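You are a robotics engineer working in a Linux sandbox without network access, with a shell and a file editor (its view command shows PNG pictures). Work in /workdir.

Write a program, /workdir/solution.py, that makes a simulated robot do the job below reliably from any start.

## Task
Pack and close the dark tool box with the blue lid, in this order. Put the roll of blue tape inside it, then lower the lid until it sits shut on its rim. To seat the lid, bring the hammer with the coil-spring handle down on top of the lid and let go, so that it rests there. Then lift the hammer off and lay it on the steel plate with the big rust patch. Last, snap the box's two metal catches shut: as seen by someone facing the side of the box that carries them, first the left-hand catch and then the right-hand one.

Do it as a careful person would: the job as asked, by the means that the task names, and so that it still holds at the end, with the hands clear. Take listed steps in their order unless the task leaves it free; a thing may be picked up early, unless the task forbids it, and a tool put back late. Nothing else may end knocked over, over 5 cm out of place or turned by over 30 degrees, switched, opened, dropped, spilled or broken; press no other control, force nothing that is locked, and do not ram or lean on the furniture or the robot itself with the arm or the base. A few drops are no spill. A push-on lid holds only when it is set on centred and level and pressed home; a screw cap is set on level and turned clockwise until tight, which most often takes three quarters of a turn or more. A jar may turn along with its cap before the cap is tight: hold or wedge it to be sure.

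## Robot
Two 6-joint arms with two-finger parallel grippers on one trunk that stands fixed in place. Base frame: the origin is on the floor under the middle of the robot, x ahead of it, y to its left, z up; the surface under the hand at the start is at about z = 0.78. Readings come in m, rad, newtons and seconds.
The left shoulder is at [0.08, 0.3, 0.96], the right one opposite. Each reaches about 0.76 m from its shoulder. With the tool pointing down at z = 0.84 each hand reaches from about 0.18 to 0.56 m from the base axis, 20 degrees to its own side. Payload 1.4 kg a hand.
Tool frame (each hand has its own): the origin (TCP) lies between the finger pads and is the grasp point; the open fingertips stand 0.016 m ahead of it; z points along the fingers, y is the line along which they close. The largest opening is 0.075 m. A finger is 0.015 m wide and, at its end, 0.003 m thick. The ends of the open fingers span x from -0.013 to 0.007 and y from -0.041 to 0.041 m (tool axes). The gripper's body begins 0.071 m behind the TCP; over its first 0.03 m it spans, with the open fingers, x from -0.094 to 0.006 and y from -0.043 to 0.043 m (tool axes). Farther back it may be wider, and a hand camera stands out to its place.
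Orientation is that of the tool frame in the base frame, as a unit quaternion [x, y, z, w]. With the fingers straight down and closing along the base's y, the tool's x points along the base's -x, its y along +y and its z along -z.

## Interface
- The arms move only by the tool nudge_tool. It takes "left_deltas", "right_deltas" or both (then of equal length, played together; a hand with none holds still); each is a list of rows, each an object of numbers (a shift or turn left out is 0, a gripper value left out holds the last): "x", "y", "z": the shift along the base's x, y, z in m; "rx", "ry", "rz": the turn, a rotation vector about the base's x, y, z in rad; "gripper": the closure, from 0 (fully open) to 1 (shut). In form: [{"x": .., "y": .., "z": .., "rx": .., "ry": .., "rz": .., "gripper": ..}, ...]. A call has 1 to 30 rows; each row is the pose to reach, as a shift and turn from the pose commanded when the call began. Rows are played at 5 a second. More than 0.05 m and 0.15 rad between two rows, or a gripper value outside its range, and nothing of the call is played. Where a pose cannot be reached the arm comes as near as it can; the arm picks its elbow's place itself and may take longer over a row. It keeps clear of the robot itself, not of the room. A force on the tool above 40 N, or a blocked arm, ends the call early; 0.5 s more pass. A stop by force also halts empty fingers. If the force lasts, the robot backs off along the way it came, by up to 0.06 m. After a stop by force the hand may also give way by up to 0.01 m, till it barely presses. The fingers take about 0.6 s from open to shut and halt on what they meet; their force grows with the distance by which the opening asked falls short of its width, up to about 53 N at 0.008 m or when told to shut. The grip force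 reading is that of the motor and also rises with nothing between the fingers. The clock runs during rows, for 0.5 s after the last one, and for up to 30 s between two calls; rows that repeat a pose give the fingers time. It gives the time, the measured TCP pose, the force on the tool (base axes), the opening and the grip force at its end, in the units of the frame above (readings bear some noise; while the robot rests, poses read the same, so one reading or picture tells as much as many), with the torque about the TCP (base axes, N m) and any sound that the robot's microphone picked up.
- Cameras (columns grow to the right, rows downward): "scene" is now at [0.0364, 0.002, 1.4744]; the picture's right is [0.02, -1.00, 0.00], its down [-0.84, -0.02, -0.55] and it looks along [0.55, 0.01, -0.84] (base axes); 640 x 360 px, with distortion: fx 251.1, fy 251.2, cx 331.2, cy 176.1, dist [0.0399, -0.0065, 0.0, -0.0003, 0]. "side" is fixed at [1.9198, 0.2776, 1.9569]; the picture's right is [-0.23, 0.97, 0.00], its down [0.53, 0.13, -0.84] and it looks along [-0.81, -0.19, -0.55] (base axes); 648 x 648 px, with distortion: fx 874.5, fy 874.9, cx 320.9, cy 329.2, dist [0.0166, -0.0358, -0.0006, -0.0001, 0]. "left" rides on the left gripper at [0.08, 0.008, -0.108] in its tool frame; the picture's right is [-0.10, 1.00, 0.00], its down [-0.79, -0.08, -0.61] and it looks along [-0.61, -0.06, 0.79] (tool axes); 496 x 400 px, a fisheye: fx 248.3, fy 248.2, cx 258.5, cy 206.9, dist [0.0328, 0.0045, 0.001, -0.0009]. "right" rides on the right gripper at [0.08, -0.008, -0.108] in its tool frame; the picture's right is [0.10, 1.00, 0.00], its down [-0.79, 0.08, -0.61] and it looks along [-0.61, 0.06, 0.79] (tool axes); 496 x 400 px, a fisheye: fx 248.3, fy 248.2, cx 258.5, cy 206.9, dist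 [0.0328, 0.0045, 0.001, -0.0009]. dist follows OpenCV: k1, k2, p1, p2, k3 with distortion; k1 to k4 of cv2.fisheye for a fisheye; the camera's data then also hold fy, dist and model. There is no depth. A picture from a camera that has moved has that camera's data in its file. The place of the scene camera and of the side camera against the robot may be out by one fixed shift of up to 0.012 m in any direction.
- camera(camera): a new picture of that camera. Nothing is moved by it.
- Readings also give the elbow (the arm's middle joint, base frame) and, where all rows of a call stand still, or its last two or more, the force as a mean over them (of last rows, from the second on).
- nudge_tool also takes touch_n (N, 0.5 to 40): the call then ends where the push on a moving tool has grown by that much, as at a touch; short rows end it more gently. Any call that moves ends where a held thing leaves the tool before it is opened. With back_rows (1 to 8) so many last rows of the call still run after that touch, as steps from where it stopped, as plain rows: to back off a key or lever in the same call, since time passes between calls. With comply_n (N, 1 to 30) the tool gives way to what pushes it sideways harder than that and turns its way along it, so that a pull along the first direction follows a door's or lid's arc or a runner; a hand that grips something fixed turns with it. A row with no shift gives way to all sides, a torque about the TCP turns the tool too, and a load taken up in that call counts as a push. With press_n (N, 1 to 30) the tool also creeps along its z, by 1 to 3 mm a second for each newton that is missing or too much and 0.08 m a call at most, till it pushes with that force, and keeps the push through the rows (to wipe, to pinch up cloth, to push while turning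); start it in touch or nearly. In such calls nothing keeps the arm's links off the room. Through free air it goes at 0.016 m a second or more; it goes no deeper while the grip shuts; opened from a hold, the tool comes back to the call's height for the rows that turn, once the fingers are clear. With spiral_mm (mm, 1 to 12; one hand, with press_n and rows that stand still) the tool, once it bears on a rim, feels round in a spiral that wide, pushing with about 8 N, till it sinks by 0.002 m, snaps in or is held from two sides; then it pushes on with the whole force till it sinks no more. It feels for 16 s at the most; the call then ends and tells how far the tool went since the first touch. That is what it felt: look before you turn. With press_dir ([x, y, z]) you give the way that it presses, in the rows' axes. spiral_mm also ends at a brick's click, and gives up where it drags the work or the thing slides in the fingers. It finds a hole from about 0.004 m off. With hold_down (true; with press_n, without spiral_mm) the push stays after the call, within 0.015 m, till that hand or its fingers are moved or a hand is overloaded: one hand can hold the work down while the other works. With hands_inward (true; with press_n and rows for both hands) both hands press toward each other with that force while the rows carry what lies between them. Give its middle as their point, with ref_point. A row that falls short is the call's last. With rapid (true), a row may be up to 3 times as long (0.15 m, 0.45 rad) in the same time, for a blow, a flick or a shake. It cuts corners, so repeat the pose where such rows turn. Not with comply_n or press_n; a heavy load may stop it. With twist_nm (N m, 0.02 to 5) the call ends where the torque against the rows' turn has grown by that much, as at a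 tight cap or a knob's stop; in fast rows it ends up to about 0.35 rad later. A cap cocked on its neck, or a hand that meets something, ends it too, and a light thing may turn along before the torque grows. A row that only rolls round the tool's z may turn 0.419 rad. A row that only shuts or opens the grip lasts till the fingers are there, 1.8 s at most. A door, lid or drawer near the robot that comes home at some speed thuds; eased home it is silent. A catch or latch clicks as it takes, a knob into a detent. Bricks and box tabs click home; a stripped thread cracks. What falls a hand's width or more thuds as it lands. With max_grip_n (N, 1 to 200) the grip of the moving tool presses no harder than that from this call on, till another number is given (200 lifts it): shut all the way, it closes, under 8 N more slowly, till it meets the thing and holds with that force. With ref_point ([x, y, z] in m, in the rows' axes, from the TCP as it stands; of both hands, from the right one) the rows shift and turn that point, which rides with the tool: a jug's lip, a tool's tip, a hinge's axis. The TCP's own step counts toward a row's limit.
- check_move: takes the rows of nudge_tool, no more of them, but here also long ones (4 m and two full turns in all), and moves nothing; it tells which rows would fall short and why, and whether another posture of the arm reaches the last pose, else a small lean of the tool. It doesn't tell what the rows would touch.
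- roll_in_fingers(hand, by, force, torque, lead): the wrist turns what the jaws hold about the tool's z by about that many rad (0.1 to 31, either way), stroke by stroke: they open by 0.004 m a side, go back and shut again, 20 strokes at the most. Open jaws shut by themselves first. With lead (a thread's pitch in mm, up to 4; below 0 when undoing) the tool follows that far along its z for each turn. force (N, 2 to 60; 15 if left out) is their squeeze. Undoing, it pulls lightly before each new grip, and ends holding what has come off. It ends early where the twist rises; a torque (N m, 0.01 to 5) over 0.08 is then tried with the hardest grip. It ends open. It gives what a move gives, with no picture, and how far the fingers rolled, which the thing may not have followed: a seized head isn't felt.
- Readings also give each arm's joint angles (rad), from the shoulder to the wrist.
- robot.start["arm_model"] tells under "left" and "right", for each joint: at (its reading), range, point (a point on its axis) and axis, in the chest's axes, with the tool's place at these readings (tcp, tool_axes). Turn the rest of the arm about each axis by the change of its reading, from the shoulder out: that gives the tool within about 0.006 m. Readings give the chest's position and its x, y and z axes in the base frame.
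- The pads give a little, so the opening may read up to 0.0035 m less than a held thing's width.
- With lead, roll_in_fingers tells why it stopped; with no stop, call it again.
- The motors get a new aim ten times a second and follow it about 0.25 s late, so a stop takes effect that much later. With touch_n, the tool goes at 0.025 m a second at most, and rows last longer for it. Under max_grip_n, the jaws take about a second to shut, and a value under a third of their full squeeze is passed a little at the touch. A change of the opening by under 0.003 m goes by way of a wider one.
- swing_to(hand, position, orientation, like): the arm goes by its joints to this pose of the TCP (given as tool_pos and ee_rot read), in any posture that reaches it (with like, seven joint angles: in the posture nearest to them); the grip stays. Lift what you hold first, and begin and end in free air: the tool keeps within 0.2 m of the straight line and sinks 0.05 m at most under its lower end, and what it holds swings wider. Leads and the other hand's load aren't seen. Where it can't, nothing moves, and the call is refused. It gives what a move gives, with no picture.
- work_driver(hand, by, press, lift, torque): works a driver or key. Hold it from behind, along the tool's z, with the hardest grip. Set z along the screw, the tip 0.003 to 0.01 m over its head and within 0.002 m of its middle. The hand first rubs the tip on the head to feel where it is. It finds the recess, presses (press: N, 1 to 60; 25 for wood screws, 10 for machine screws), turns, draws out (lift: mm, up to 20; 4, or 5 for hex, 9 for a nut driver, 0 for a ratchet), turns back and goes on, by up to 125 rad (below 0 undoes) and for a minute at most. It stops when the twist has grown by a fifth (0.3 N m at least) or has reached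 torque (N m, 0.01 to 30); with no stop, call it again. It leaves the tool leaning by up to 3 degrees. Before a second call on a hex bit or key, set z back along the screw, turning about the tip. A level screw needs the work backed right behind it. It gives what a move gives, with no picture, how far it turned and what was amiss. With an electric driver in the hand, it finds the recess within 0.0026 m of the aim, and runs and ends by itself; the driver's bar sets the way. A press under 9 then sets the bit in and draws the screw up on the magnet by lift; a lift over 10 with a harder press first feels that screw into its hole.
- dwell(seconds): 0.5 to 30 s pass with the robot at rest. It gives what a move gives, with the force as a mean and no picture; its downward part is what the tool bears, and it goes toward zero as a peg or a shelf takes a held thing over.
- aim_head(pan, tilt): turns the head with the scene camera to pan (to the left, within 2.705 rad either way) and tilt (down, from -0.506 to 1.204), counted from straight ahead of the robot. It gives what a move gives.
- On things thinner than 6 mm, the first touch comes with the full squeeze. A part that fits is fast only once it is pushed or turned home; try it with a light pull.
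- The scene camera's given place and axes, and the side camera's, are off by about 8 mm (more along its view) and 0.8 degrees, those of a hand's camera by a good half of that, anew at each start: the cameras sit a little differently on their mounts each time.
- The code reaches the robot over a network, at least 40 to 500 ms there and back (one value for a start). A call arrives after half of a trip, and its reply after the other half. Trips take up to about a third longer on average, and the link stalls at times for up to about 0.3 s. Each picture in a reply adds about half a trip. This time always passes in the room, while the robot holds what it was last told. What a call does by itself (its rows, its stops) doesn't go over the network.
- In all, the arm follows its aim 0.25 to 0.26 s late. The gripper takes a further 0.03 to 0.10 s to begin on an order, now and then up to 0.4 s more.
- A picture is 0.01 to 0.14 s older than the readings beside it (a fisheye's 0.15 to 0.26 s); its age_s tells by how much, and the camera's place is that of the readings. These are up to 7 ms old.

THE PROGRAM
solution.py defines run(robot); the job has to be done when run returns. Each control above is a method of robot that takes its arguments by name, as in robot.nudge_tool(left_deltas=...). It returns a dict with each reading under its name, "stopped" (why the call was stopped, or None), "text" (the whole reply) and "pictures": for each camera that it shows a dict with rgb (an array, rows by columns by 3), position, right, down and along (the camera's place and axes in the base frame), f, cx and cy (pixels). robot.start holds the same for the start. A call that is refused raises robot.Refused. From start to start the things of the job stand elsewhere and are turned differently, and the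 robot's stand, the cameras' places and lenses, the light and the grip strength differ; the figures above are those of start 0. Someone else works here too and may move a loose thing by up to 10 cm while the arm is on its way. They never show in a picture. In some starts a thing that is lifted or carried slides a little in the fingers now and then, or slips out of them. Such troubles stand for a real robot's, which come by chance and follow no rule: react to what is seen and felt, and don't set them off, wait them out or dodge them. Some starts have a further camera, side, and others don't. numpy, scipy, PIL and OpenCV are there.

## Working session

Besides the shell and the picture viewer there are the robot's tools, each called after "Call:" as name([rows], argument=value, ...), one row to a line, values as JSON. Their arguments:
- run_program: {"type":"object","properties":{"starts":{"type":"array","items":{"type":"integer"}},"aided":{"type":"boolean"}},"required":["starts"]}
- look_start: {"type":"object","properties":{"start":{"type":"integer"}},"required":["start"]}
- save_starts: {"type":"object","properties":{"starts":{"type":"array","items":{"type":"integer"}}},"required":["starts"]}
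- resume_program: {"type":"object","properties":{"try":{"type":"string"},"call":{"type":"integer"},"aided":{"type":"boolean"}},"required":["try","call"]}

Start 0 reads:
time: 0.0
left_tool_pos: [0.397, 0.2995, 0.8854]
left_ee_rot: [0.005, 1.0, 0.003, 0.0]
left_contact_force: [0.0, 0.8, 0.3]
left_wrist_torque: [0.01, 0.0, -0.02]
left_width: 0.0751
left_finger_force: 0.1
left_joint angles: [0.005, 0.466, 0.0, 1.627, 1.049, 1.578, -0.005]
left_elbow: [0.2017, 0.3002, 1.195]
right_tool_pos: [0.3787, -0.4095, 0.885]
right_ee_rot: [-0.004, 1.0, -0.004, 0.002]
right_contact_force: [-0.7, 0.7, -1.3]
right_wrist_torque: [0.0, 0.01, -0.02]
right_width: 0.0748
right_finger_force: 0.0
right_joint angles: [-0.29, 0.454, 0.0, 1.646, 1.037, 1.58, -0.298]
right_elbow: [0.1905, -0.3416, 1.1976]
chest position: [-0.0001, 0.0002, 0.96]
chest axes: [[1.0, 0.0, 0.0], [0.0, 1.0, 0.0], [0.0, 0.0, 1.0]]
head pan, tilt: [0.024, 0.993]
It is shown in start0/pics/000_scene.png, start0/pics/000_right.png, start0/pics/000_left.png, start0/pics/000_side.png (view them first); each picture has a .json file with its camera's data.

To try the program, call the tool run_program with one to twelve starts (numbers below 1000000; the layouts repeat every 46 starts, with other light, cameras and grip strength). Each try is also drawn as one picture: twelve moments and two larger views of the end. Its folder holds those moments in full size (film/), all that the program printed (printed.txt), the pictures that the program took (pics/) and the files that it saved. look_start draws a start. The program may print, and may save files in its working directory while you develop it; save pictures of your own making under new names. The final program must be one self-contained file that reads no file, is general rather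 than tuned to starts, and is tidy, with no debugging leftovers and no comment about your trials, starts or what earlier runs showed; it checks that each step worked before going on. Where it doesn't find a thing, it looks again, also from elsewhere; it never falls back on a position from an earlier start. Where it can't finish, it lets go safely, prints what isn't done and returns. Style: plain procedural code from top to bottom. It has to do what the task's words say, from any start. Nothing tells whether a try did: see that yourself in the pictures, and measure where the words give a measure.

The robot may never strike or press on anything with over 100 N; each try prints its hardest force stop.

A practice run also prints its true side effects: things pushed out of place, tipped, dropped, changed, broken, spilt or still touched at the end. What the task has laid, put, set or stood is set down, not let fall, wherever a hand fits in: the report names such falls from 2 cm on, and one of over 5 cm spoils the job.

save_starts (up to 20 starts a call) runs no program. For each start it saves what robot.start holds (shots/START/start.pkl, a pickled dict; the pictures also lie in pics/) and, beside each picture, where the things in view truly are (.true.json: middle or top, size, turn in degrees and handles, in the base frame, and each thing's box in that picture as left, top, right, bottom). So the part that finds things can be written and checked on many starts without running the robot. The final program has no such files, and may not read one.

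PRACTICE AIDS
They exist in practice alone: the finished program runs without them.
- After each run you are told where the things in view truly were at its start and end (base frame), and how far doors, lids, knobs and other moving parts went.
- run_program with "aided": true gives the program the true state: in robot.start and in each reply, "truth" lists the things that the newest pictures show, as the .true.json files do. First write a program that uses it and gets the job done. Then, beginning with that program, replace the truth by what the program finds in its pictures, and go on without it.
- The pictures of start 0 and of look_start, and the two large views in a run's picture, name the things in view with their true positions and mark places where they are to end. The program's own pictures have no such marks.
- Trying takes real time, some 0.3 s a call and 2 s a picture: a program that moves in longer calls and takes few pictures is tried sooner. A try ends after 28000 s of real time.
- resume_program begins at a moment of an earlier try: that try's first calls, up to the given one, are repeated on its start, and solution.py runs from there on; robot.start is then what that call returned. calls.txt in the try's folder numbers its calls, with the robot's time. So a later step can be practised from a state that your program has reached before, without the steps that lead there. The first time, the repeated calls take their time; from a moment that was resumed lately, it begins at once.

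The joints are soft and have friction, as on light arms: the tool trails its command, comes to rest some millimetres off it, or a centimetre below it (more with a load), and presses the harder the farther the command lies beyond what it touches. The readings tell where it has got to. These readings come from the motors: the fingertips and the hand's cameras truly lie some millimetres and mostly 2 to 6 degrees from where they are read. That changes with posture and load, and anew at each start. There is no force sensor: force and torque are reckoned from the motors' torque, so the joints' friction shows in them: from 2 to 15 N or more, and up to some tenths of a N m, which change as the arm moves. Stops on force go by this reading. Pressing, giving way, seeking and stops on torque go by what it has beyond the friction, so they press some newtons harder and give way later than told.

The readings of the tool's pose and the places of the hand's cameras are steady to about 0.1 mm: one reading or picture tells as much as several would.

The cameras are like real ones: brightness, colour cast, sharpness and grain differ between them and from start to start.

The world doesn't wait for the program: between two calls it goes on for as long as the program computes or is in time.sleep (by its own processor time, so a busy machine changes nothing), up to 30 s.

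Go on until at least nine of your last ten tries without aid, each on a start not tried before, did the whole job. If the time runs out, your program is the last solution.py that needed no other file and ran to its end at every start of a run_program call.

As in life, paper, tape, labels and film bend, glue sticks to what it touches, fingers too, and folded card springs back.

```bash
cd /workdir; ls -laR . | head -50; cat start0/pics/*.json; nproc; free -g; python3 -c "import cv2, scipy, numpy; print(cv2.__version__, scipy.__version__, numpy.__version__)"; pip list 2>/dev/null
```

```text
.:
total 16
drwxr-xr-x  4 agent agent 4096 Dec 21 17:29 .
drwxr-xr-x 22 root  root  4096 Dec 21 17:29 ..
drwxr-xr-x  2 agent agent 4096 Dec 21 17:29 pics
drwxr-xr-x  3 agent agent 4096 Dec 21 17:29 start0

./pics:
total 8
drwxr-xr-x 2 agent agent 4096 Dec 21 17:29 .
drwxr-xr-x 4 agent agent 4096 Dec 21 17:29 ..

./start0:
total 12
drwxr-xr-x 3 agent agent 4096 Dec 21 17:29 .
drwxr-xr-x 4 agent agent 4096 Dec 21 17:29 ..
drwxr-xr-x 2 agent agent 4096 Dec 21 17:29 pics

./start0/pics:
total 1416
drwxr-xr-x 2 agent agent   4096 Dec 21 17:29 .
drwxr-xr-x 3 agent agent   4096 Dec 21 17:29 ..
-rw-r--r-- 1 agent agent    271 Jan  1  1970 000_left.json
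-rw-r--r-- 1 agent agent 297004 Jan  1  1970 000_left.png
-rw-r--r-- 1 agent agent    272 Jan  1  1970 000_right.json
-rw-r--r-- 1 agent agent 235674 Jan  1  1970 000_right.png
-rw-r--r-- 1 agent agent    273 Jan  1  1970 000_scene.json
-rw-r--r-- 1 agent agent 326872 Jan  1  1970 000_scene.png
-rw-r--r-- 1 agent agent    277 Jan  1  1970 000_side.json
-rw-r--r-- 1 agent agent 559936 Jan  1  1970 000_side.png
{"position": [0.319, 0.3063, 0.9931], "right": [0.11, 0.9939, 0.0087], "down": [0.7859, -0.0924, 0.6115], "along": [0.6086, -0.0604, -0.7913], "f": 248.3, "cx": 258.5, "cy": 206.9, "fy": 248.2, "dist": [0.0328, 0.0045, 0.001, -0.0009], "model": "fisheye", "age_s": 0.239}{"position": [0.299, -0.4174, 0.9931], "right": [-0.1053, 0.9944, -0.0087], "down": [0.7847, 0.0884, 0.6136], "along": [0.611, 0.0578, -0.7896], "f": 248.3, "cx": 258.5, "cy": 206.9, "fy": 248.2, "dist": [0.0328, 0.0045, 0.001, -0.0009], "model": "fisheye", "age_s": 0.19}{"position": [0.0364, 0.002, 1.4744], "right": [0.0236, -0.9997, 0.0], "down": [-0.8372, -0.0198, -0.5465], "along": [0.5463, 0.0129, -0.8375], "f": 251.1, "cx": 331.2, "cy": 176.1, "fy": 251.2, "dist": [0.0399, -0.0065, 0.0, -0.0003, 0], "model": "radial", "age_s": 0.114}{"position": [1.9198, 0.2776, 1.9569], "right": [-0.2322, 0.9727, 0.0], "down": [0.5338, 0.1274, -0.836], "along": [-0.8131, -0.1941, -0.5488], "f": 874.5, "cx": 320.9, "cy": 329.2, "fy": 874.9, "dist": [0.0166, -0.0358, -0.0006, -0.0001, 0], "model": "radial", "age_s": 0.088}2
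               total        used        free      shared  buff/cache   available
Mem:               3           0           3           0           0           3
Swap:              0           0           0
4.12.0 1.16.1 2.3.5
```

View /workdir/start0/pics/000_scene.png

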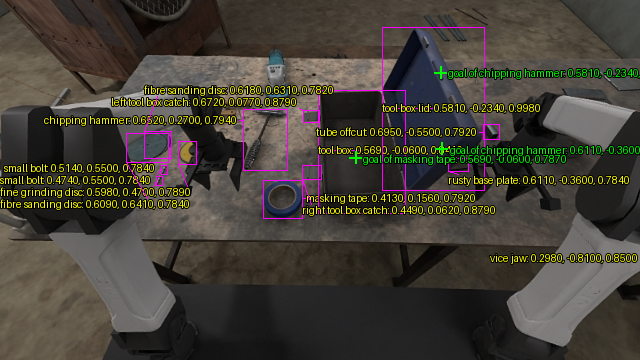

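View /workdir/start0/pics/000_side.png

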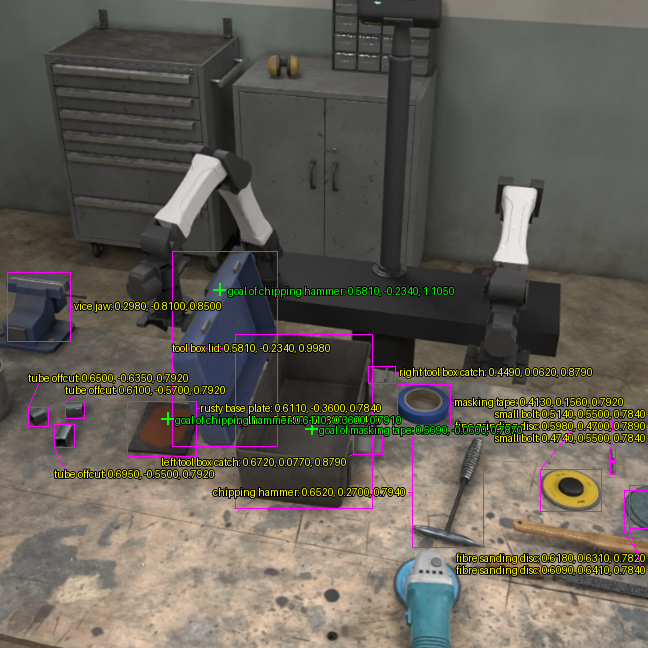

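View /workdir/start0/pics/000_left.png

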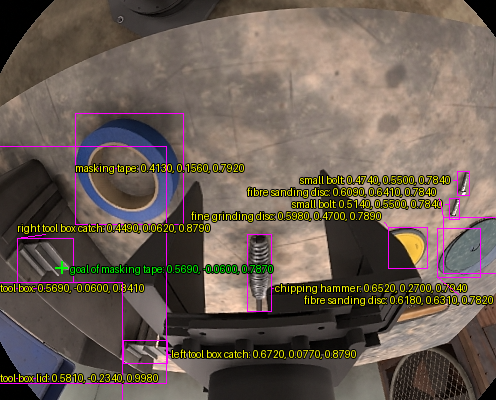

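View /workdir/start0/pics/000_right.png

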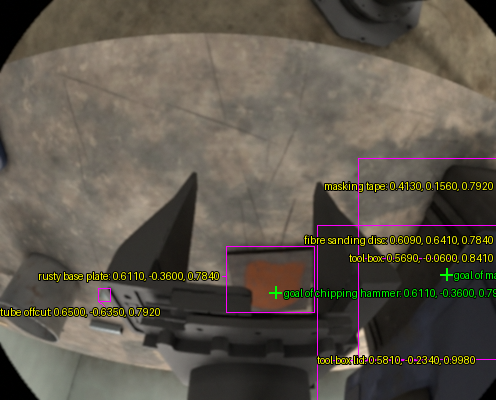

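Call:
save_starts(starts=[0,1,2,3,4,5,6,7,8,9,10,11,12,13,14,15,16,17,18,19])

```text
shots/0: start.pkl, pics/000_scene.true.json, pics/000_right.true.json, pics/000_left.true.json, pics/000_side.true.json
shots/1: start.pkl, pics/000_scene.true.json, pics/000_right.true.json, pics/000_left.true.json, pics/000_side.true.json
shots/2: start.pkl, pics/000_scene.true.json, pics/000_right.true.json, pics/000_left.true.json, pics/000_side.true.json
shots/3: start.pkl, pics/000_scene.true.json, pics/000_right.true.json, pics/000_left.true.json, pics/000_side.true.json
shots/4: start.pkl, pics/000_scene.true.json, pics/000_right.true.json, pics/000_left.true.json, pics/000_side.true.json
shots/5: start.pkl, pics/000_scene.true.json, pics/000_right.true.json, pics/000_left.true.json, pics/000_side.true.json
shots/6: start.pkl, pics/000_scene.true.json, pics/000_right.true.json, pics/000_left.true.json, pics/000_side.true.json
shots/7: start.pkl, pics/000_scene.true.json, pics/000_right.true.json, pics/000_left.true.json, pics/000_side.true.json
shots/8: start.pkl, pics/000_scene.true.json, pics/000_right.true.json, pics/000_left.true.json, pics/000_side.true.json
shots/9: start.pkl, pics/000_scene.true.json, pics/000_right.true.json, pics/000_left.true.json, pics/000_side.true.json
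shots/10: start.pkl, pics/000_scene.true.json, pics/000_right.true.json, pics/000_left.true.json, pics/000_side.true.json
shots/11: start.pkl, pics/000_scene.true.json, pics/000_right.true.json, pics/000_left.true.json, pics/000_side.true.json
shots/12: start.pkl, pics/000_scene.true.json, pics/000_right.true.json, pics/000_left.true.json, pics/000_side.true.json
shots/13: start.pkl, pics/000_scene.true.json, pics/000_right.true.json, pics/000_left.true.json, pics/000_side.true.json
shots/14: start.pkl, pics/000_scene.true.json, pics/000_right.true.json, pics/000_left.true.json, pics/000_side.true.json
shots/15: start.pkl, pics/000_scene.true.json, pics/000_right.true.json, pics/000_left.true.json, pics/000_side.true.json
shots/16: start.pkl, pics/000_scene.true.json, pics/000_right.true.json, pics/000_left.true.json, pics/000_side.true.json
shots/17: start.pkl, pics/000_scene.true.json, pics/000_right.true.json, pics/000_left.true.json, pics/000_side.true.json
shots/18: start.pkl, pics/000_scene.true.json, pics/000_right.true.json, pics/000_left.true.json, pics/000_side.true.json
shots/19: start.pkl, pics/000_scene.true.json, pics/000_right.true.json, pics/000_left.true.json, pics/000_side.true.json
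```

```bash
cd /workdir; ls shots/0 shots/0/pics; cat shots/0/pics/000_scene.true.json; echo; python3 -c "
import pickle
d=pickle.load(open('shots/0/start.pkl','rb'))
for k,v in d.items():
    if k=='pictures':
        for c,p in v.items(): print(c,{kk:(vv if kk!='rgb' else vv.shape) for kk,vv in p.items()})
    else: print(k,repr(v))
"
```

```text
shots/0:
pics
start.pkl

shots/0/pics:
000_left.json
000_left.png
000_left.true.json
000_right.json
000_right.png
000_right.true.json
000_scene.json
000_scene.png
000_scene.true.json
000_side.json
000_side.png
000_side.true.json
{"time_s": 0.0, "things": [{"name": "masking tape", "centre": [0.413, 0.156, 0.792], "size": [0.112, 0.112, 0.025], "yaw": 90.0, "tilt": 0, "foot_top_z": [0.78, 0.805], "box": [263, 180, 302, 218]}, {"name": "tool box", "centre": [0.569, -0.06, 0.841], "size": [0.4, 0.208, 0.123], "yaw": -176.0, "tilt": 0, "foot_top_z": [0.78, 0.903], "box": [318, 90, 405, 213]}, {"name": "tool box lid", "centre": [0.581, -0.234, 0.998], "handles": [[0.58, -0.227, 1.109]], "moves": "turns", "axis": [1.0, 0.07, 0.0], "pivot": [0.576, -0.166, 0.904], "now": 105.0, "shut_open": [0.0, 105.0], "box": [382, 27, 484, 190]}, {"name": "chipping hammer", "centre": [0.652, 0.27, 0.794], "size": [0.284, 0.132, 0.029], "yaw": -7.0, "tilt": 2, "foot_top_z": [0.774, 0.813], "box": [243, 109, 287, 170]}, {"name": "rusty base plate", "centre": [0.611, -0.36, 0.784], "size": [0.16, 0.12, 0.008], "yaw": -172.0, "tilt": 0, "foot_top_z": [0.78, 0.788], "box": [448, 158, 468, 171]}, {"name": "left tool box catch", "centre": [0.672, 0.077, 0.879], "handles": [[0.67, 0.102, 0.877]], "moves": "turns", "axis": [-1.0, -0.07, 0.0], "pivot": [0.673, 0.058, 0.882], "now": 90.0, "shut_open": [0.0, 90.0], "box": [303, 110, 319, 122]}, {"name": "right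 tool box catch", "centre": [0.449, 0.062, 0.879], "handles": [[0.447, 0.087, 0.877]], "moves": "turns", "axis": [-1.0, -0.07, 0.0], "pivot": [0.45, 0.043, 0.882], "now": 90.0, "shut_open": [0.0, 90.0], "box": [302, 165, 321, 179]}, {"name": "small bolt", "centre": [0.474, 0.55, 0.784], "size": [0.011, 0.01, 0.029], "yaw": 90.0, "tilt": 85, "foot_top_z": [0.778, 0.79], "box": [156, 176, 162, 185]}, {"name": "fine grinding disc", "centre": [0.598, 0.47, 0.789], "size": [0.115, 0.115, 0.018], "yaw": 120.0, "tilt": 180, "foot_top_z": [0.78, 0.798], "box": [178, 141, 196, 164]}, {"name": "small bolt", "centre": [0.514, 0.55, 0.784], "size": [0.011, 0.01, 0.029], "yaw": 90.0, "tilt": 85, "foot_top_z": [0.778, 0.79], "box": [161, 165, 167, 174]}, {"name": "tube offcut", "centre": [0.61, -0.57, 0.792], "size": [0.035, 0.025, 0.025], "yaw": 110.0, "tilt": 0, "foot_top_z": [0.78, 0.805]}, {"name": "tube offcut", "centre": [0.695, -0.55, 0.792], "size": [0.045, 0.025, 0.025], "yaw": -170.0, "tilt": 0, "foot_top_z": [0.78, 0.805], "box": [483, 124, 499, 139]}, {"name": "tube offcut", "centre": [0.65, -0.635, 0.792], "size": [0.028, 0.025, 0.025], "yaw": 150.0, "tilt": 0, "foot_top_z": [0.78, 0.805]}, {"name": "fibre sanding disc", "centre": [0.618, 0.631, 0.782], "size": [0.125, 0.125, 0.002], "yaw": 120.0, "tilt": 0, "foot_top_z": [0.782, 0.783], "box": [144, 131, 171, 158]}, {"name": "vice jaw", "centre": [0.298, -0.81, 0.85], "moves": "slides", "axis": [-1.0, 0.0, 0.0], "now": -0.0, "shut_open": [0.0, 0.08], "box": [655, 254, 671, 265]}, {"name": "fibre sanding disc", "centre": [0.609, 0.641, 0.784], "size": [0.125, 0.125, 0.002], "yaw": 160.0, "tilt": 0, "foot_top_z": [0.783, 0.785], "box": [126, 133, 168, 162]}]}
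stopped None
text 'time: 0.0\nleft_tool_pos: [0.397, 0.2995, 0.8854]\nleft_ee_rot: [0.005, 1.0, 0.003, 0.0]\nleft_contact_force: [0.0, 0.8, 0.3]\nleft_wrist_torque: [0.01, 0.0, -0.02]\nleft_width: 0.0751\nleft_finger_force: 0.1\nleft_joint angles: [0.005, 0.466, 0.0, 1.627, 1.049, 1.578, -0.005]\nleft_elbow: [0.2017, 0.3002, 1.195]\nright_tool_pos: [0.3787, -0.4095, 0.885]\nright_ee_rot: [-0.004, 1.0, -0.004, 0.002]\nright_contact_force: [-0.7, 0.7, -1.3]\nright_wrist_torque: [0.0, 0.01, -0.02]\nright_width: 0.0748\nright_finger_force: 0.0\nright_joint angles: [-0.29, 0.454, 0.0, 1.646, 1.037, 1.58, -0.298]\nright_elbow: [0.1905, -0.3416, 1.1976]\nchest position: [-0.0001, 0.0002, 0.96]\nchest axes: [[1.0, 0.0, 0.0], [0.0, 1.0, 0.0], [0.0, 0.0, 1.0]]\nhead pan, tilt: [0.024, 0.993]'
time 0.0
left_tool_pos [0.397, 0.2995, 0.8854]
left_ee_rot [0.005, 1.0, 0.003, 0.0]
left_contact_force [0.0, 0.8, 0.3]
left_wrist_torque [0.01, 0.0, -0.02]
left_width 0.0751
left_finger_force 0.1
left_joint angles [0.005, 0.466, 0.0, 1.627, 1.049, 1.578, -0.005]
left_elbow [0.2017, 0.3002, 1.195]
right_tool_pos [0.3787, -0.4095, 0.885]
right_ee_rot [-0.004, 1.0, -0.004, 0.002]
right_contact_force [-0.7, 0.7, -1.3]
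right_wrist_torque [0.0, 0.01, -0.02]
right_width 0.0748
right_finger_force 0.0
right_joint angles [-0.29, 0.454, 0.0, 1.646, 1.037, 1.58, -0.298]
right_elbow [0.1905, -0.3416, 1.1976]
chest position [-0.0001, 0.0002, 0.96]
chest axes [[1.0, 0.0, 0.0], [0.0, 1.0, 0.0], [0.0, 0.0, 1.0]]
head pan, tilt [0.024, 0.993]
scene {'position': array([0.0364, 0.002 , 1.4744]), 'right': array([ 0.0236, -0.9997,  0.    ]), 'down': array([-0.8372, -0.0198, -0.5465]), 'along': array([ 0.5463,  0.0129, -0.8375]), 'f': 251.1, 'cx': 331.2, 'cy': 176.1, 'fy': 251.2, 'dist': array([ 0.0399, -0.0065,  0.    , -0.0003,  0.    ]), 'model': 'radial', 'age_s': 0.114, 'rgb': (360, 640, 3)}
right {'position': array([ 0.299 , -0.4174,  0.9931]), 'right': array([-0.1053,  0.9944, -0.0087]), 'down': array([0.7847, 0.0884, 0.6136]), 'along': array([ 0.611 ,  0.0578, -0.7896]), 'f': 248.3, 'cx': 258.5, 'cy': 206.9, 'fy': 248.2, 'dist': array([ 0.0328,  0.0045,  0.001 , -0.0009]), 'model': 'fisheye', 'age_s': 0.19, 'rgb': (400, 496, 3)}
left {'position': array([0.319 , 0.3063, 0.9931]), 'right': array([0.11  , 0.9939, 0.0087]), 'down': array([ 0.7859, -0.0924,  0.6115]), 'along': array([ 0.6086, -0.0604, -0.7913]), 'f': 248.3, 'cx': 258.5, 'cy': 206.9, 'fy': 248.2, 'dist': array([ 0.0328,  0.0045,  0.001 , -0.0009]), 'model': 'fisheye', 'age_s': 0.239, 'rgb': (400, 496, 3)}
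side {'position': array([1.9198, 0.2776, 1.9569]), 'right': array([-0.2322,  0.9727,  0.    ]), 'down': array([ 0.5338,  0.1274, -0.836 ]), 'along': array([-0.8131, -0.1941, -0.5488]), 'f': 874.5, 'cx': 320.9, 'cy': 329.2, 'fy': 874.9, 'dist': array([ 0.0166, -0.0358, -0.0006, -0.0001,  0.    ]), 'model': 'radial', 'age_s': 0.088, 'rgb': (648, 648, 3)}
arm_model {'left': {'at': [0.00576, 0.4667, 0.0, 1.62612, 1.04859, 1.57865, -0.00524], 'range': [[-2.58309, 3.01942], [-1.53589, 2.05949], [0.0, 0.0], [0.03491, 3.05433], [-1.53589, 1.53589], [0.03491, 3.10669], [-2.05949, 2.05949]], 'point': [[0.06, 0.3, -0.0409], [0.08, 0.2999, 0.0], [0.08, 0.2999, 0.0], [0.1988, 0.2992, 0.2358], [0.4411, 0.2978, 0.1656], [0.4806, 0.2976, 0.0916], [0.4411, 0.2981, 0.0563]], 'axis': [[0.0, 0.0, -1.0], [0.0057, 1.0, 0.0], [0.0, 0.0, 0.0], [0.0057, 1.0, 0.0], [0.0057, 1.0, 0.0], [1.0, -0.0057, 0.0003], [-0.0003, -0.0078, 1.0]], 'slides': [False, False, False, False, False, False, False], 'tcp': [0.3971, 0.2996, -0.0747], 'tool_axes': [[-0.9999, 0.011, -0.0003], [0.011, 0.9999, 0.0078], [0.0003, 0.0078, -1.0]]}, 'right': {'at': [-0.28885, 0.45344, 0.0, 1.64619, 1.0362, 1.57865, -0.29845], 'range': [[-2.58309, 3.01942], [-1.53589, 2.05949], [0.0, 0.0], [0.03491, 3.05433], [-1.53589, 1.53589], [0.03491, 3.10669], [-2.05949, 2.05949]], 'point': [[0.06, -0.3, -0.0409], [0.0792, -0.3057, 0.0], [0.0792, -0.3057, 0.0], [0.19, -0.3386, 0.2373], [0.4218, -0.4075, 0.1655], [0.4601, -0.4189, 0.0918], [0.4223, -0.408, 0.0562]], 'axis': [[0.0, 0.0, 1.0], [0.2849, 0.9586, 0.0], [0.0, 0.0, 0.0], [0.2849, 0.9586, 0.0], [0.2849, 0.9586, 0.0], [-0.9585, 0.2849, -0.0057], [0.0032, -0.0092, -1.0]], 'slides': [False, False, False, False, False, False, False], 'tcp': [0.3787, -0.4096, -0.0749], 'tool_axes': [[-1.0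, -0.0095, -0.0032], [-0.0094, 0.9999, -0.0092], [0.0032, -0.0092, -1.0]]}}
```

Call:
save_starts(starts=[20,21,22,23,24,25,26,27,28,29,30,31,32,33,34,35,36,37,38,39])

```text
shots/20: start.pkl, pics/000_scene.true.json, pics/000_right.true.json, pics/000_left.true.json, pics/000_side.true.json
shots/21: start.pkl, pics/000_scene.true.json, pics/000_right.true.json, pics/000_left.true.json, pics/000_side.true.json
shots/22: start.pkl, pics/000_scene.true.json, pics/000_right.true.json, pics/000_left.true.json, pics/000_side.true.json
shots/23: start.pkl, pics/000_scene.true.json, pics/000_right.true.json, pics/000_left.true.json, pics/000_side.true.json
shots/24: start.pkl, pics/000_scene.true.json, pics/000_right.true.json, pics/000_left.true.json, pics/000_side.true.json
shots/25: start.pkl, pics/000_scene.true.json, pics/000_right.true.json, pics/000_left.true.json, pics/000_side.true.json
shots/26: start.pkl, pics/000_scene.true.json, pics/000_right.true.json, pics/000_left.true.json, pics/000_side.true.json
shots/27: start.pkl, pics/000_scene.true.json, pics/000_right.true.json, pics/000_left.true.json, pics/000_side.true.json
shots/28: start.pkl, pics/000_scene.true.json, pics/000_right.true.json, pics/000_left.true.json, pics/000_side.true.json
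shots/29: start.pkl, pics/000_scene.true.json, pics/000_right.true.json, pics/000_left.true.json, pics/000_side.true.json
shots/30: start.pkl, pics/000_scene.true.json, pics/000_right.true.json, pics/000_left.true.json, pics/000_side.true.json
shots/31: start.pkl, pics/000_scene.true.json, pics/000_right.true.json, pics/000_left.true.json, pics/000_side.true.json
shots/32: start.pkl, pics/000_scene.true.json, pics/000_right.true.json, pics/000_left.true.json, pics/000_side.true.json
shots/33: start.pkl, pics/000_scene.true.json, pics/000_right.true.json, pics/000_left.true.json, pics/000_side.true.json
shots/34: start.pkl, pics/000_scene.true.json, pics/000_right.true.json, pics/000_left.true.json, pics/000_side.true.json
shots/35: start.pkl, pics/000_scene.true.json, pics/000_right.true.json, pics/000_left.true.json, pics/000_side.true.json
shots/36: start.pkl, pics/000_scene.true.json, pics/000_right.true.json, pics/000_left.true.json, pics/000_side.true.json
shots/37: start.pkl, pics/000_scene.true.json, pics/000_right.true.json, pics/000_left.true.json, pics/000_side.true.json
shots/38: start.pkl, pics/000_scene.true.json, pics/000_right.true.json, pics/000_left.true.json, pics/000_side.true.json
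shots/39: start.pkl, pics/000_scene.true.json, pics/000_right.true.json, pics/000_left.true.json, pics/000_side.true.json
```

Call:
save_starts(starts=[40,41,42,43,44,45,46,47,48,49,50,51,52,53,54,55,56,57,58,59])

```text
shots/40: start.pkl, pics/000_scene.true.json, pics/000_right.true.json, pics/000_left.true.json, pics/000_side.true.json
shots/41: start.pkl, pics/000_scene.true.json, pics/000_right.true.json, pics/000_left.true.json, pics/000_side.true.json
shots/42: start.pkl, pics/000_scene.true.json, pics/000_right.true.json, pics/000_left.true.json, pics/000_side.true.json
shots/43: start.pkl, pics/000_scene.true.json, pics/000_right.true.json, pics/000_left.true.json, pics/000_side.true.json
shots/44: start.pkl, pics/000_scene.true.json, pics/000_right.true.json, pics/000_left.true.json, pics/000_side.true.json
shots/45: start.pkl, pics/000_scene.true.json, pics/000_right.true.json, pics/000_left.true.json, pics/000_side.true.json
shots/46: start.pkl, pics/000_scene.true.json, pics/000_right.true.json, pics/000_left.true.json, pics/000_side.true.json
shots/47: start.pkl, pics/000_scene.true.json, pics/000_right.true.json, pics/000_left.true.json, pics/000_side.true.json
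shots/48: start.pkl, pics/000_scene.true.json, pics/000_right.true.json, pics/000_left.true.json, pics/000_side.true.json
shots/49: start.pkl, pics/000_scene.true.json, pics/000_right.true.json, pics/000_left.true.json, pics/000_side.true.json
shots/50: start.pkl, pics/000_scene.true.json, pics/000_right.true.json, pics/000_left.true.json, pics/000_side.true.json
shots/51: start.pkl, pics/000_scene.true.json, pics/000_right.true.json, pics/000_left.true.json, pics/000_side.true.json
shots/52: start.pkl, pics/000_scene.true.json, pics/000_right.true.json, pics/000_left.true.json, pics/000_side.true.json
shots/53: start.pkl, pics/000_scene.true.json, pics/000_right.true.json, pics/000_left.true.json, pics/000_side.true.json
shots/54: start.pkl, pics/000_scene.true.json, pics/000_right.true.json, pics/000_left.true.json, pics/000_side.true.json
shots/55: start.pkl, pics/000_scene.true.json, pics/000_right.true.json, pics/000_left.true.json, pics/000_side.true.json
shots/56: start.pkl, pics/000_scene.true.json, pics/000_right.true.json, pics/000_left.true.json, pics/000_side.true.json
shots/57: start.pkl, pics/000_scene.true.json, pics/000_right.true.json, pics/000_left.true.json, pics/000_side.true.json
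shots/58: start.pkl, pics/000_scene.true.json, pics/000_right.true.json, pics/000_left.true.json, pics/000_side.true.json
shots/59: start.pkl, pics/000_scene.true.json, pics/000_right.true.json, pics/000_left.true.json, pics/000_side.true.json
```

```bash
cd /workdir; mkdir -p dev; cat > dev/summ.py <<'E'
import json,pickle,glob,os
for s in range(60):
    T={}
    for f in glob.glob(f'shots/{s}/pics/*.true.json'):
        for t in json.load(open(f))['things']: T.setdefault(t['name'],t)
    d=pickle.load(open(f'shots/{s}/start.pkl','rb'))
    def g(n):
        t=T.get(n)
        return '-' if t is None else f"{t['centre'][0]:.3f},{t['centre'][1]:.3f},{t['centre'][2]:.3f} y{t.get('yaw',t.get('now')):.0f}"
    print(s,'|box',g('tool box'),'|lid',T['tool box lid']['now'],'|tape',g('masking tape'),'|ham',g('chipping hammer'),'|pl',g('rusty base plate'),'|',''.join(k[0:2] for k in d['pictures']), d['left_tool_pos'][:2], d['right_tool_pos'][:2])
E
python3 dev/summ.py
python3 - <<'E'
import json,glob
S={}
for f in glob.glob('/workdir/shots/*/pics/*.true.json'):
    for t in json.load(open(f))['things']:
        S.setdefault(t['name'],set()).add(tuple(t.get('size',[])))
for k,v in S.items(): print(k,v)
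E
```

```text
0 |box 0.569,-0.060,0.841 y-176 |lid 105.0 |tape 0.413,0.156,0.792 y90 |ham 0.652,0.270,0.794 y-7 |pl 0.611,-0.360,0.784 y-172 | scrilesi [0.397, 0.2995] [0.3787, -0.4095]
1 |box 0.568,-0.046,0.841 y-177 |lid 105.0 |tape 0.263,0.162,0.792 y90 |ham 0.420,0.288,0.794 y-180 |pl 0.470,-0.340,0.784 y139 | scrilesi [0.3975, 0.301] [0.3064, -0.3001]
2 |box 0.643,-0.091,0.841 y168 |lid 105.0 |tape 0.344,0.015,0.792 y-102 |ham 0.457,0.253,0.794 y-19 |pl 0.513,-0.391,0.784 y-152 | scrilesi [0.3977, 0.2973] [0.3056, -0.2998]
3 |box 0.592,-0.072,0.841 y-175 |lid 105.0 |tape 0.551,0.137,0.792 y167 |ham 0.610,0.335,0.794 y173 |pl 0.648,-0.329,0.784 y-67 | scrilesi [0.3967, 0.3025] [0.3775, -0.4065]
4 |box 0.520,-0.153,0.841 y-180 |lid 105.0 |tape 0.313,0.017,0.792 y90 |ham 0.523,0.266,0.794 y175 |pl 0.335,-0.501,0.784 y-94 | scrilesi [0.3973, 0.2986] [0.4835, -0.1955]
5 |box 0.539,-0.154,0.841 y170 |lid 105.0 |tape 0.344,0.152,0.792 y-171 |ham 0.553,0.200,0.794 y-94 |pl 0.493,-0.433,0.784 y-179 | scrilesi [0.3978, 0.301] [0.3796, -0.4086]
6 |box 0.496,-0.048,0.841 y-176 |lid 105.0 |tape 0.313,0.175,0.792 y90 |ham 0.470,0.301,0.794 y-180 |pl 0.407,-0.282,0.784 y-11 | scrilesi [0.3953, 0.2996] [0.3777, -0.4086]
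7 |box 0.563,-0.067,0.841 y173 |lid 105.0 |tape 0.363,0.229,0.792 y90 |ham 0.520,0.355,0.794 y-180 |pl 0.373,-0.319,0.784 y70 | scrilesi [0.3967, 0.2999] [0.3782, -0.4087]
8 |box 0.574,-0.020,0.841 y180 |lid 105.0 |tape 0.401,0.227,0.792 y-155 |ham 0.617,0.250,0.794 y-98 |pl 0.494,-0.305,0.784 y168 | scrilesi [0.399, 0.3006] [0.3977, -0.3005]
9 |box 0.595,-0.128,0.841 y-178 |lid 105.0 |tape 0.336,0.131,0.792 y76 |ham 0.624,0.194,0.794 y-106 |pl 0.512,-0.349,0.784 y23 | scrilesi [0.3929, 0.3] [0.2997, -0.2439]
10 |box 0.520,-0.111,0.841 y180 |lid 105.0 |tape 0.313,0.059,0.792 y90 |ham 0.394,0.251,0.794 y-6 |pl 0.373,-0.543,0.784 y-56 | scrilesi [0.398, 0.3023] [0.3794, -0.4081]
11 |box 0.520,-0.035,0.841 y180 |lid 105.0 |tape 0.313,0.135,0.792 y90 |ham 0.503,0.230,0.794 y-91 |pl 0.474,-0.343,0.784 y117 | scrilesi [0.4001, 0.303] [0.3989, -0.3027]
12 |box 0.564,-0.070,0.841 y180 |lid 105.0 |tape 0.382,0.182,0.792 y146 |ham 0.581,0.200,0.794 y80 |pl 0.396,-0.319,0.784 y-179 | scrilesi [0.3975, 0.3026] [0.3784, -0.4068]
13 |box 0.612,-0.087,0.841 y178 |lid 105.0 |tape 0.290,0.120,0.792 y-122 |ham 0.495,0.222,0.794 y107 |pl 0.366,-0.440,0.784 y-48 | scrilesi [0.3973, 0.3008] [0.3797, -0.4098]
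14 |box 0.520,-0.061,0.841 y180 |lid 105.0 |tape 0.313,0.109,0.792 y90 |ham 0.470,0.235,0.794 y-180 |pl 0.428,-0.294,0.784 y116 | scrilesi [0.3976, 0.3029] [0.3774, -0.4074]
15 |box 0.581,-0.050,0.841 y-178 |lid 105.0 |tape 0.373,0.142,0.792 y168 |ham 0.449,0.320,0.794 y-167 |pl 0.398,-0.406,0.784 y102 | scrilesi [0.3953, 0.2991] [0.3786, -0.4096]
16 |box 0.484,-0.277,0.841 y-179 |lid 105.0 |tape 0.263,-0.036,0.792 y90 |ham 0.468,0.139,0.794 y93 |pl 0.275,-0.475,0.784 y-174 | scrilesi [0.398, 0.2989] [0.4031, -0.2989]
17 |box 0.534,-0.190,0.841 y170 |lid 105.0 |tape 0.313,0.030,0.792 y90 |ham 0.405,0.224,0.794 y-177 |pl 0.367,-0.520,0.784 y114 | scrilesi [0.3975, 0.2976] [0.4856, -0.1957]
18 |box 0.520,-0.188,0.841 y180 |lid 105.0 |tape 0.313,-0.019,0.792 y90 |ham 0.601,0.097,0.794 y72 |pl 0.521,-0.467,0.784 y-43 | scrilesi [0.3975, 0.3004] [0.3887, -0.2223]
19 |box 0.683,-0.066,0.841 y-166 |lid 105.0 |tape 0.311,0.180,0.792 y-155 |ham 0.652,0.247,0.794 y-83 |pl 0.501,-0.391,0.784 y17 | scrilesi [0.3964, 0.2995] [0.307, -0.3003]
20 |box 0.546,-0.070,0.841 y180 |lid 105.0 |tape 0.338,0.100,0.792 y90 |ham 0.462,0.261,0.794 y-10 |pl 0.475,-0.308,0.784 y175 | scrilesi [0.3981, 0.3034] [0.3788, -0.4068]
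21 |box 0.505,-0.204,0.841 y-172 |lid 105.0 |tape 0.363,0.029,0.792 y90 |ham 0.606,0.101,0.794 y-164 |pl 0.439,-0.448,0.784 y99 | scrilesi [0.3977, 0.3001] [0.3894, -0.2204]
22 |box 0.470,-0.051,0.841 y-180 |lid 105.0 |tape 0.263,0.118,0.792 y90 |ham 0.420,0.245,0.794 y-180 |pl 0.468,-0.455,0.784 y161 | scrilesi [0.3977, 0.3014] [0.3797, -0.407]
23 |box 0.520,-0.004,0.841 y-180 |lid 105.0 |tape 0.313,0.165,0.792 y90 |ham 0.470,0.292,0.794 y-180 |pl 0.353,-0.251,0.784 y44 | scrilesi [0.3973, 0.3002] [0.3977, -0.2997]
24 |box 0.533,-0.156,0.841 y179 |lid 105.0 |tape 0.278,0.070,0.792 y-121 |ham 0.530,0.226,0.794 y-180 |pl 0.387,-0.394,0.784 y39 | scrilesi [0.3976, 0.298] [0.4837, -0.1963]
25 |box 0.535,-0.035,0.841 y174 |lid 105.0 |tape 0.363,0.169,0.792 y90 |ham 0.481,0.337,0.794 y166 |pl 0.391,-0.370,0.784 y73 | scrilesi [0.3983, 0.2991] [0.3973, -0.3021]
26 |box 0.572,-0.070,0.841 y180 |lid 105.0 |tape 0.256,0.143,0.792 y-124 |ham 0.493,0.255,0.794 y4 |pl 0.376,-0.282,0.784 y178 | scrilesi [0.3972, 0.3006] [0.3775, -0.4086]
27 |box 0.501,-0.070,0.841 y180 |lid 105.0 |tape 0.293,0.100,0.792 y90 |ham 0.407,0.265,0.794 y-167 |pl 0.461,-0.337,0.784 y-29 | scrilesi [0.3975, 0.2995] [0.3791, -0.4091]
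28 |box 0.552,-0.053,0.841 y-171 |lid 105.0 |tape 0.336,0.162,0.792 y-14 |ham 0.443,0.370,0.794 y1 |pl 0.347,-0.299,0.784 y40 | scrilesi [0.3988, 0.3] [0.3772, -0.4089]
29 |box 0.654,0.052,0.841 y160 |lid 105.0 |tape 0.308,0.072,0.792 y-47 |ham 0.455,0.354,0.794 y-20 |pl 0.453,-0.232,0.784 y-103 | scrilesi [0.3934, 0.2977] [0.3983, -0.3016]
30 |box 0.614,-0.067,0.841 y171 |lid 105.0 |tape 0.399,0.150,0.792 y90 |ham 0.585,0.264,0.794 y90 |pl 0.390,-0.383,0.784 y121 | scrilesi [0.3996, 0.2999] [0.3067, -0.3003]
31 |box 0.620,-0.008,0.841 y169 |lid 105.0 |tape 0.263,0.054,0.792 y-75 |ham 0.536,0.226,0.794 y-180 |pl 0.487,-0.291,0.784 y-33 | scrilesi [0.3977, 0.303] [0.3979, -0.3004]
32 |box 0.528,-0.070,0.841 y180 |lid 105.0 |tape 0.249,0.039,0.792 y-7 |ham 0.487,0.225,0.794 y-85 |pl 0.528,-0.285,0.784 y-69 | scrilesi [0.3976, 0.2981] [0.3802, -0.4067]
33 |box 0.620,-0.102,0.841 y-166 |lid 105.0 |tape 0.298,-0.028,0.792 y-97 |ham 0.492,0.199,0.794 y-174 |pl 0.341,-0.553,0.784 y40 | scrilesi [0.3981, 0.3027] [0.3061, -0.3]
34 |box 0.570,-0.140,0.841 y180 |lid 105.0 |tape 0.332,0.068,0.792 y-134 |ham 0.540,0.208,0.794 y71 |pl 0.476,-0.362,0.784 y85 | scrilesi [0.3973, 0.2993] [0.3783, -0.4113]
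35 |box 0.505,-0.143,0.841 y-165 |lid 105.0 |tape 0.426,0.100,0.792 y-177 |ham 0.518,0.243,0.794 y0 |pl 0.540,-0.393,0.784 y11 | scrilesi [0.3064, 0.3021] [0.2372, -0.4622]
36 |box 0.629,-0.173,0.841 y-170 |lid 105.0 |tape 0.389,0.110,0.792 y-89 |ham 0.561,0.168,0.794 y80 |pl 0.465,-0.432,0.784 y111 | scrilesi [0.3983, 0.2999] [0.3048, -0.3]
37 |box 0.552,-0.120,0.841 y180 |lid 105.0 |tape 0.278,0.155,0.792 y-93 |ham 0.522,0.146,0.794 y96 |pl 0.483,-0.375,0.784 y-63 | scrilesi [0.3976, 0.2987] [0.3786, -0.4083]
38 |box 0.576,0.040,0.841 y-177 |lid 105.0 |tape 0.391,0.250,0.792 y90 |ham 0.558,0.321,0.794 y86 |pl 0.530,-0.330,0.784 y-104 | scrilesi [0.3992, 0.3022] [0.3979, -0.3033]
39 |box 0.518,-0.125,0.841 y177 |lid 105.0 |tape 0.313,0.095,0.792 y90 |ham 0.478,0.198,0.794 y96 |pl 0.296,-0.363,0.784 y128 | scrilesi [0.3943, 0.2993] [0.3794, -0.4097]
40 |box 0.642,-0.176,0.841 y-166 |lid 105.0 |tape 0.316,-0.102,0.792 y-149 |ham 0.543,0.130,0.794 y22 |pl 0.370,-0.464,0.784 y152 | scrilesi [0.3936, 0.3002] [0.3069, -0.2986]
41 |box 0.577,-0.070,0.841 y180 |lid 105.0 |tape 0.321,0.151,0.792 y-157 |ham 0.572,0.204,0.794 y-86 |pl 0.376,-0.347,0.784 y-91 | scrilesi [0.3955, 0.301] [0.3798, -0.4077]
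42 |box 0.519,-0.070,0.841 y180 |lid 105.0 |tape 0.312,0.100,0.792 y90 |ham 0.471,0.211,0.794 y84 |pl 0.447,-0.340,0.784 y-31 | scrilesi [0.3978, 0.3005] [0.3797, -0.409]
43 |box 0.668,-0.120,0.841 y180 |lid 105.0 |tape 0.358,0.050,0.792 y-156 |ham 0.617,0.154,0.794 y-94 |pl 0.507,-0.477,0.784 y68 | scrilesi [0.3993, 0.3028] [0.3072, -0.3007]
44 |box 0.549,-0.070,0.841 y180 |lid 105.0 |tape 0.342,0.100,0.792 y90 |ham 0.577,0.201,0.794 y-137 |pl 0.518,-0.288,0.784 y33 | scrilesi [0.3981, 0.3029] [0.3783, -0.4086]
45 |box 0.520,0.063,0.841 y180 |lid 105.0 |tape 0.313,0.232,0.792 y90 |ham 0.470,0.359,0.794 y-180 |pl 0.400,-0.358,0.784 y173 | scrilesi [0.3976, 0.3021] [0.3963, -0.3025]
46 |box 0.569,-0.060,0.841 y-176 |lid 105.0 |tape 0.413,0.156,0.792 y90 |ham 0.652,0.270,0.794 y-7 |pl 0.611,-0.360,0.784 y-172 | scrilesi [0.3971, 0.2996] [0.379, -0.4095]
47 |box 0.568,-0.046,0.841 y-178 |lid 105.0 |tape 0.263,0.162,0.792 y90 |ham 0.420,0.288,0.794 y-180 |pl 0.470,-0.340,0.784 y139 | scrilesi [0.3975, 0.3029] [0.3064, -0.3003]
48 |box 0.643,-0.091,0.841 y168 |lid 105.0 |tape 0.344,0.015,0.792 y-102 |ham 0.457,0.253,0.794 y-19 |pl 0.513,-0.391,0.784 y-152 | scrilesi [0.3976, 0.3014] [0.306, -0.3025]
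49 |box 0.592,-0.072,0.841 y-175 |lid 105.0 |tape 0.551,0.137,0.792 y167 |ham 0.610,0.335,0.794 y173 |pl 0.648,-0.329,0.784 y-67 | scrilesi [0.3966, 0.3001] [0.3774, -0.4064]
50 |box 0.520,-0.153,0.841 y180 |lid 105.0 |tape 0.313,0.017,0.792 y90 |ham 0.523,0.266,0.794 y175 |pl 0.335,-0.501,0.784 y-94 | scrilesi [0.3976, 0.299] [0.4846, -0.197]
51 |box 0.539,-0.154,0.841 y170 |lid 105.0 |tape 0.344,0.152,0.792 y-171 |ham 0.553,0.200,0.794 y-94 |pl 0.493,-0.433,0.784 y-179 | scrilesi [0.3977, 0.3029] [0.3773, -0.4109]
52 |box 0.496,-0.048,0.841 y-176 |lid 105.0 |tape 0.313,0.175,0.792 y90 |ham 0.470,0.301,0.794 y-180 |pl 0.407,-0.282,0.784 y-11 | scrilesi [0.394, 0.3025] [0.3776, -0.408]
53 |box 0.563,-0.067,0.841 y173 |lid 105.0 |tape 0.363,0.229,0.792 y90 |ham 0.520,0.355,0.794 y-180 |pl 0.373,-0.319,0.784 y70 | scrilesi [0.3966, 0.3029] [0.3786, -0.4082]
54 |box 0.574,-0.020,0.841 y180 |lid 105.0 |tape 0.401,0.227,0.792 y-155 |ham 0.617,0.250,0.794 y-98 |pl 0.494,-0.305,0.784 y168 | scrilesi [0.3988, 0.298] [0.398, -0.3007]
55 |box 0.595,-0.128,0.841 y-178 |lid 105.0 |tape 0.336,0.131,0.792 y76 |ham 0.624,0.194,0.794 y-106 |pl 0.512,-0.349,0.784 y23 | scrilesi [0.3938, 0.3003] [0.3001, -0.2459]
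56 |box 0.520,-0.111,0.841 y180 |lid 105.0 |tape 0.313,0.059,0.792 y90 |ham 0.394,0.251,0.794 y-6 |pl 0.373,-0.543,0.784 y-56 | scrilesi [0.3977, 0.3015] [0.3797, -0.4099]
57 |box 0.520,-0.035,0.841 y180 |lid 105.0 |tape 0.313,0.135,0.792 y90 |ham 0.503,0.230,0.794 y-91 |pl 0.474,-0.343,0.784 y117 | scrilesi [0.3999, 0.2998] [0.3994, -0.3005]
58 |box 0.564,-0.070,0.841 y180 |lid 105.0 |tape 0.382,0.182,0.792 y146 |ham 0.581,0.200,0.794 y80 |pl 0.396,-0.319,0.784 y-179 | scrilesi [0.3974, 0.3026] [0.3785, -0.4071]
59 |box 0.612,-0.087,0.841 y178 |lid 105.0 |tape 0.290,0.120,0.792 y-122 |ham 0.495,0.222,0.794 y107 |pl 0.366,-0.440,0.784 y-48 | scrilesi [0.3976, 0.3008] [0.3795, -0.4081]
masking tape {(0.112, 0.112, 0.025)}
tool box {(0.4, 0.208, 0.123)}
tool box lid {()}
chipping hammer {(0.284, 0.132, 0.029)}
rusty base plate {(0.16, 0.12, 0.008)}
left tool box catch {()}
right tool box catch {()}
vice screw bar {()}
vice jaw {()}
small bolt {(0.011, 0.01, 0.029)}
tube offcut {(0.035, 0.025, 0.025), (0.028, 0.025, 0.025), (0.045, 0.025, 0.025)}
fine grinding disc {(0.115, 0.115, 0.018)}
wire brush {(0.266, 0.03, 0.04)}
fibre sanding disc {(0.125, 0.125, 0.002)}
coarse grinding disc {(0.115, 0.115, 0.018)}
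offcut tin {(0.124, 0.124, 0.11)}
flat file {(0.365, 0.029, 0.029)}
socket switch {()}
```

```bash
cd /workdir; python3 - <<'E'
import cv2,numpy as np
for k in range(2):
    rows=[]
    for r in range(4):
        rows.append(np.hstack([cv2.imread(f'shots/{k*12+r*3+c}/pics/000_scene.png') for c in range(3)]))
    cv2.imwrite(f'dev/m{k}.png',np.vstack(rows))
E
```

```text
(no output)
```

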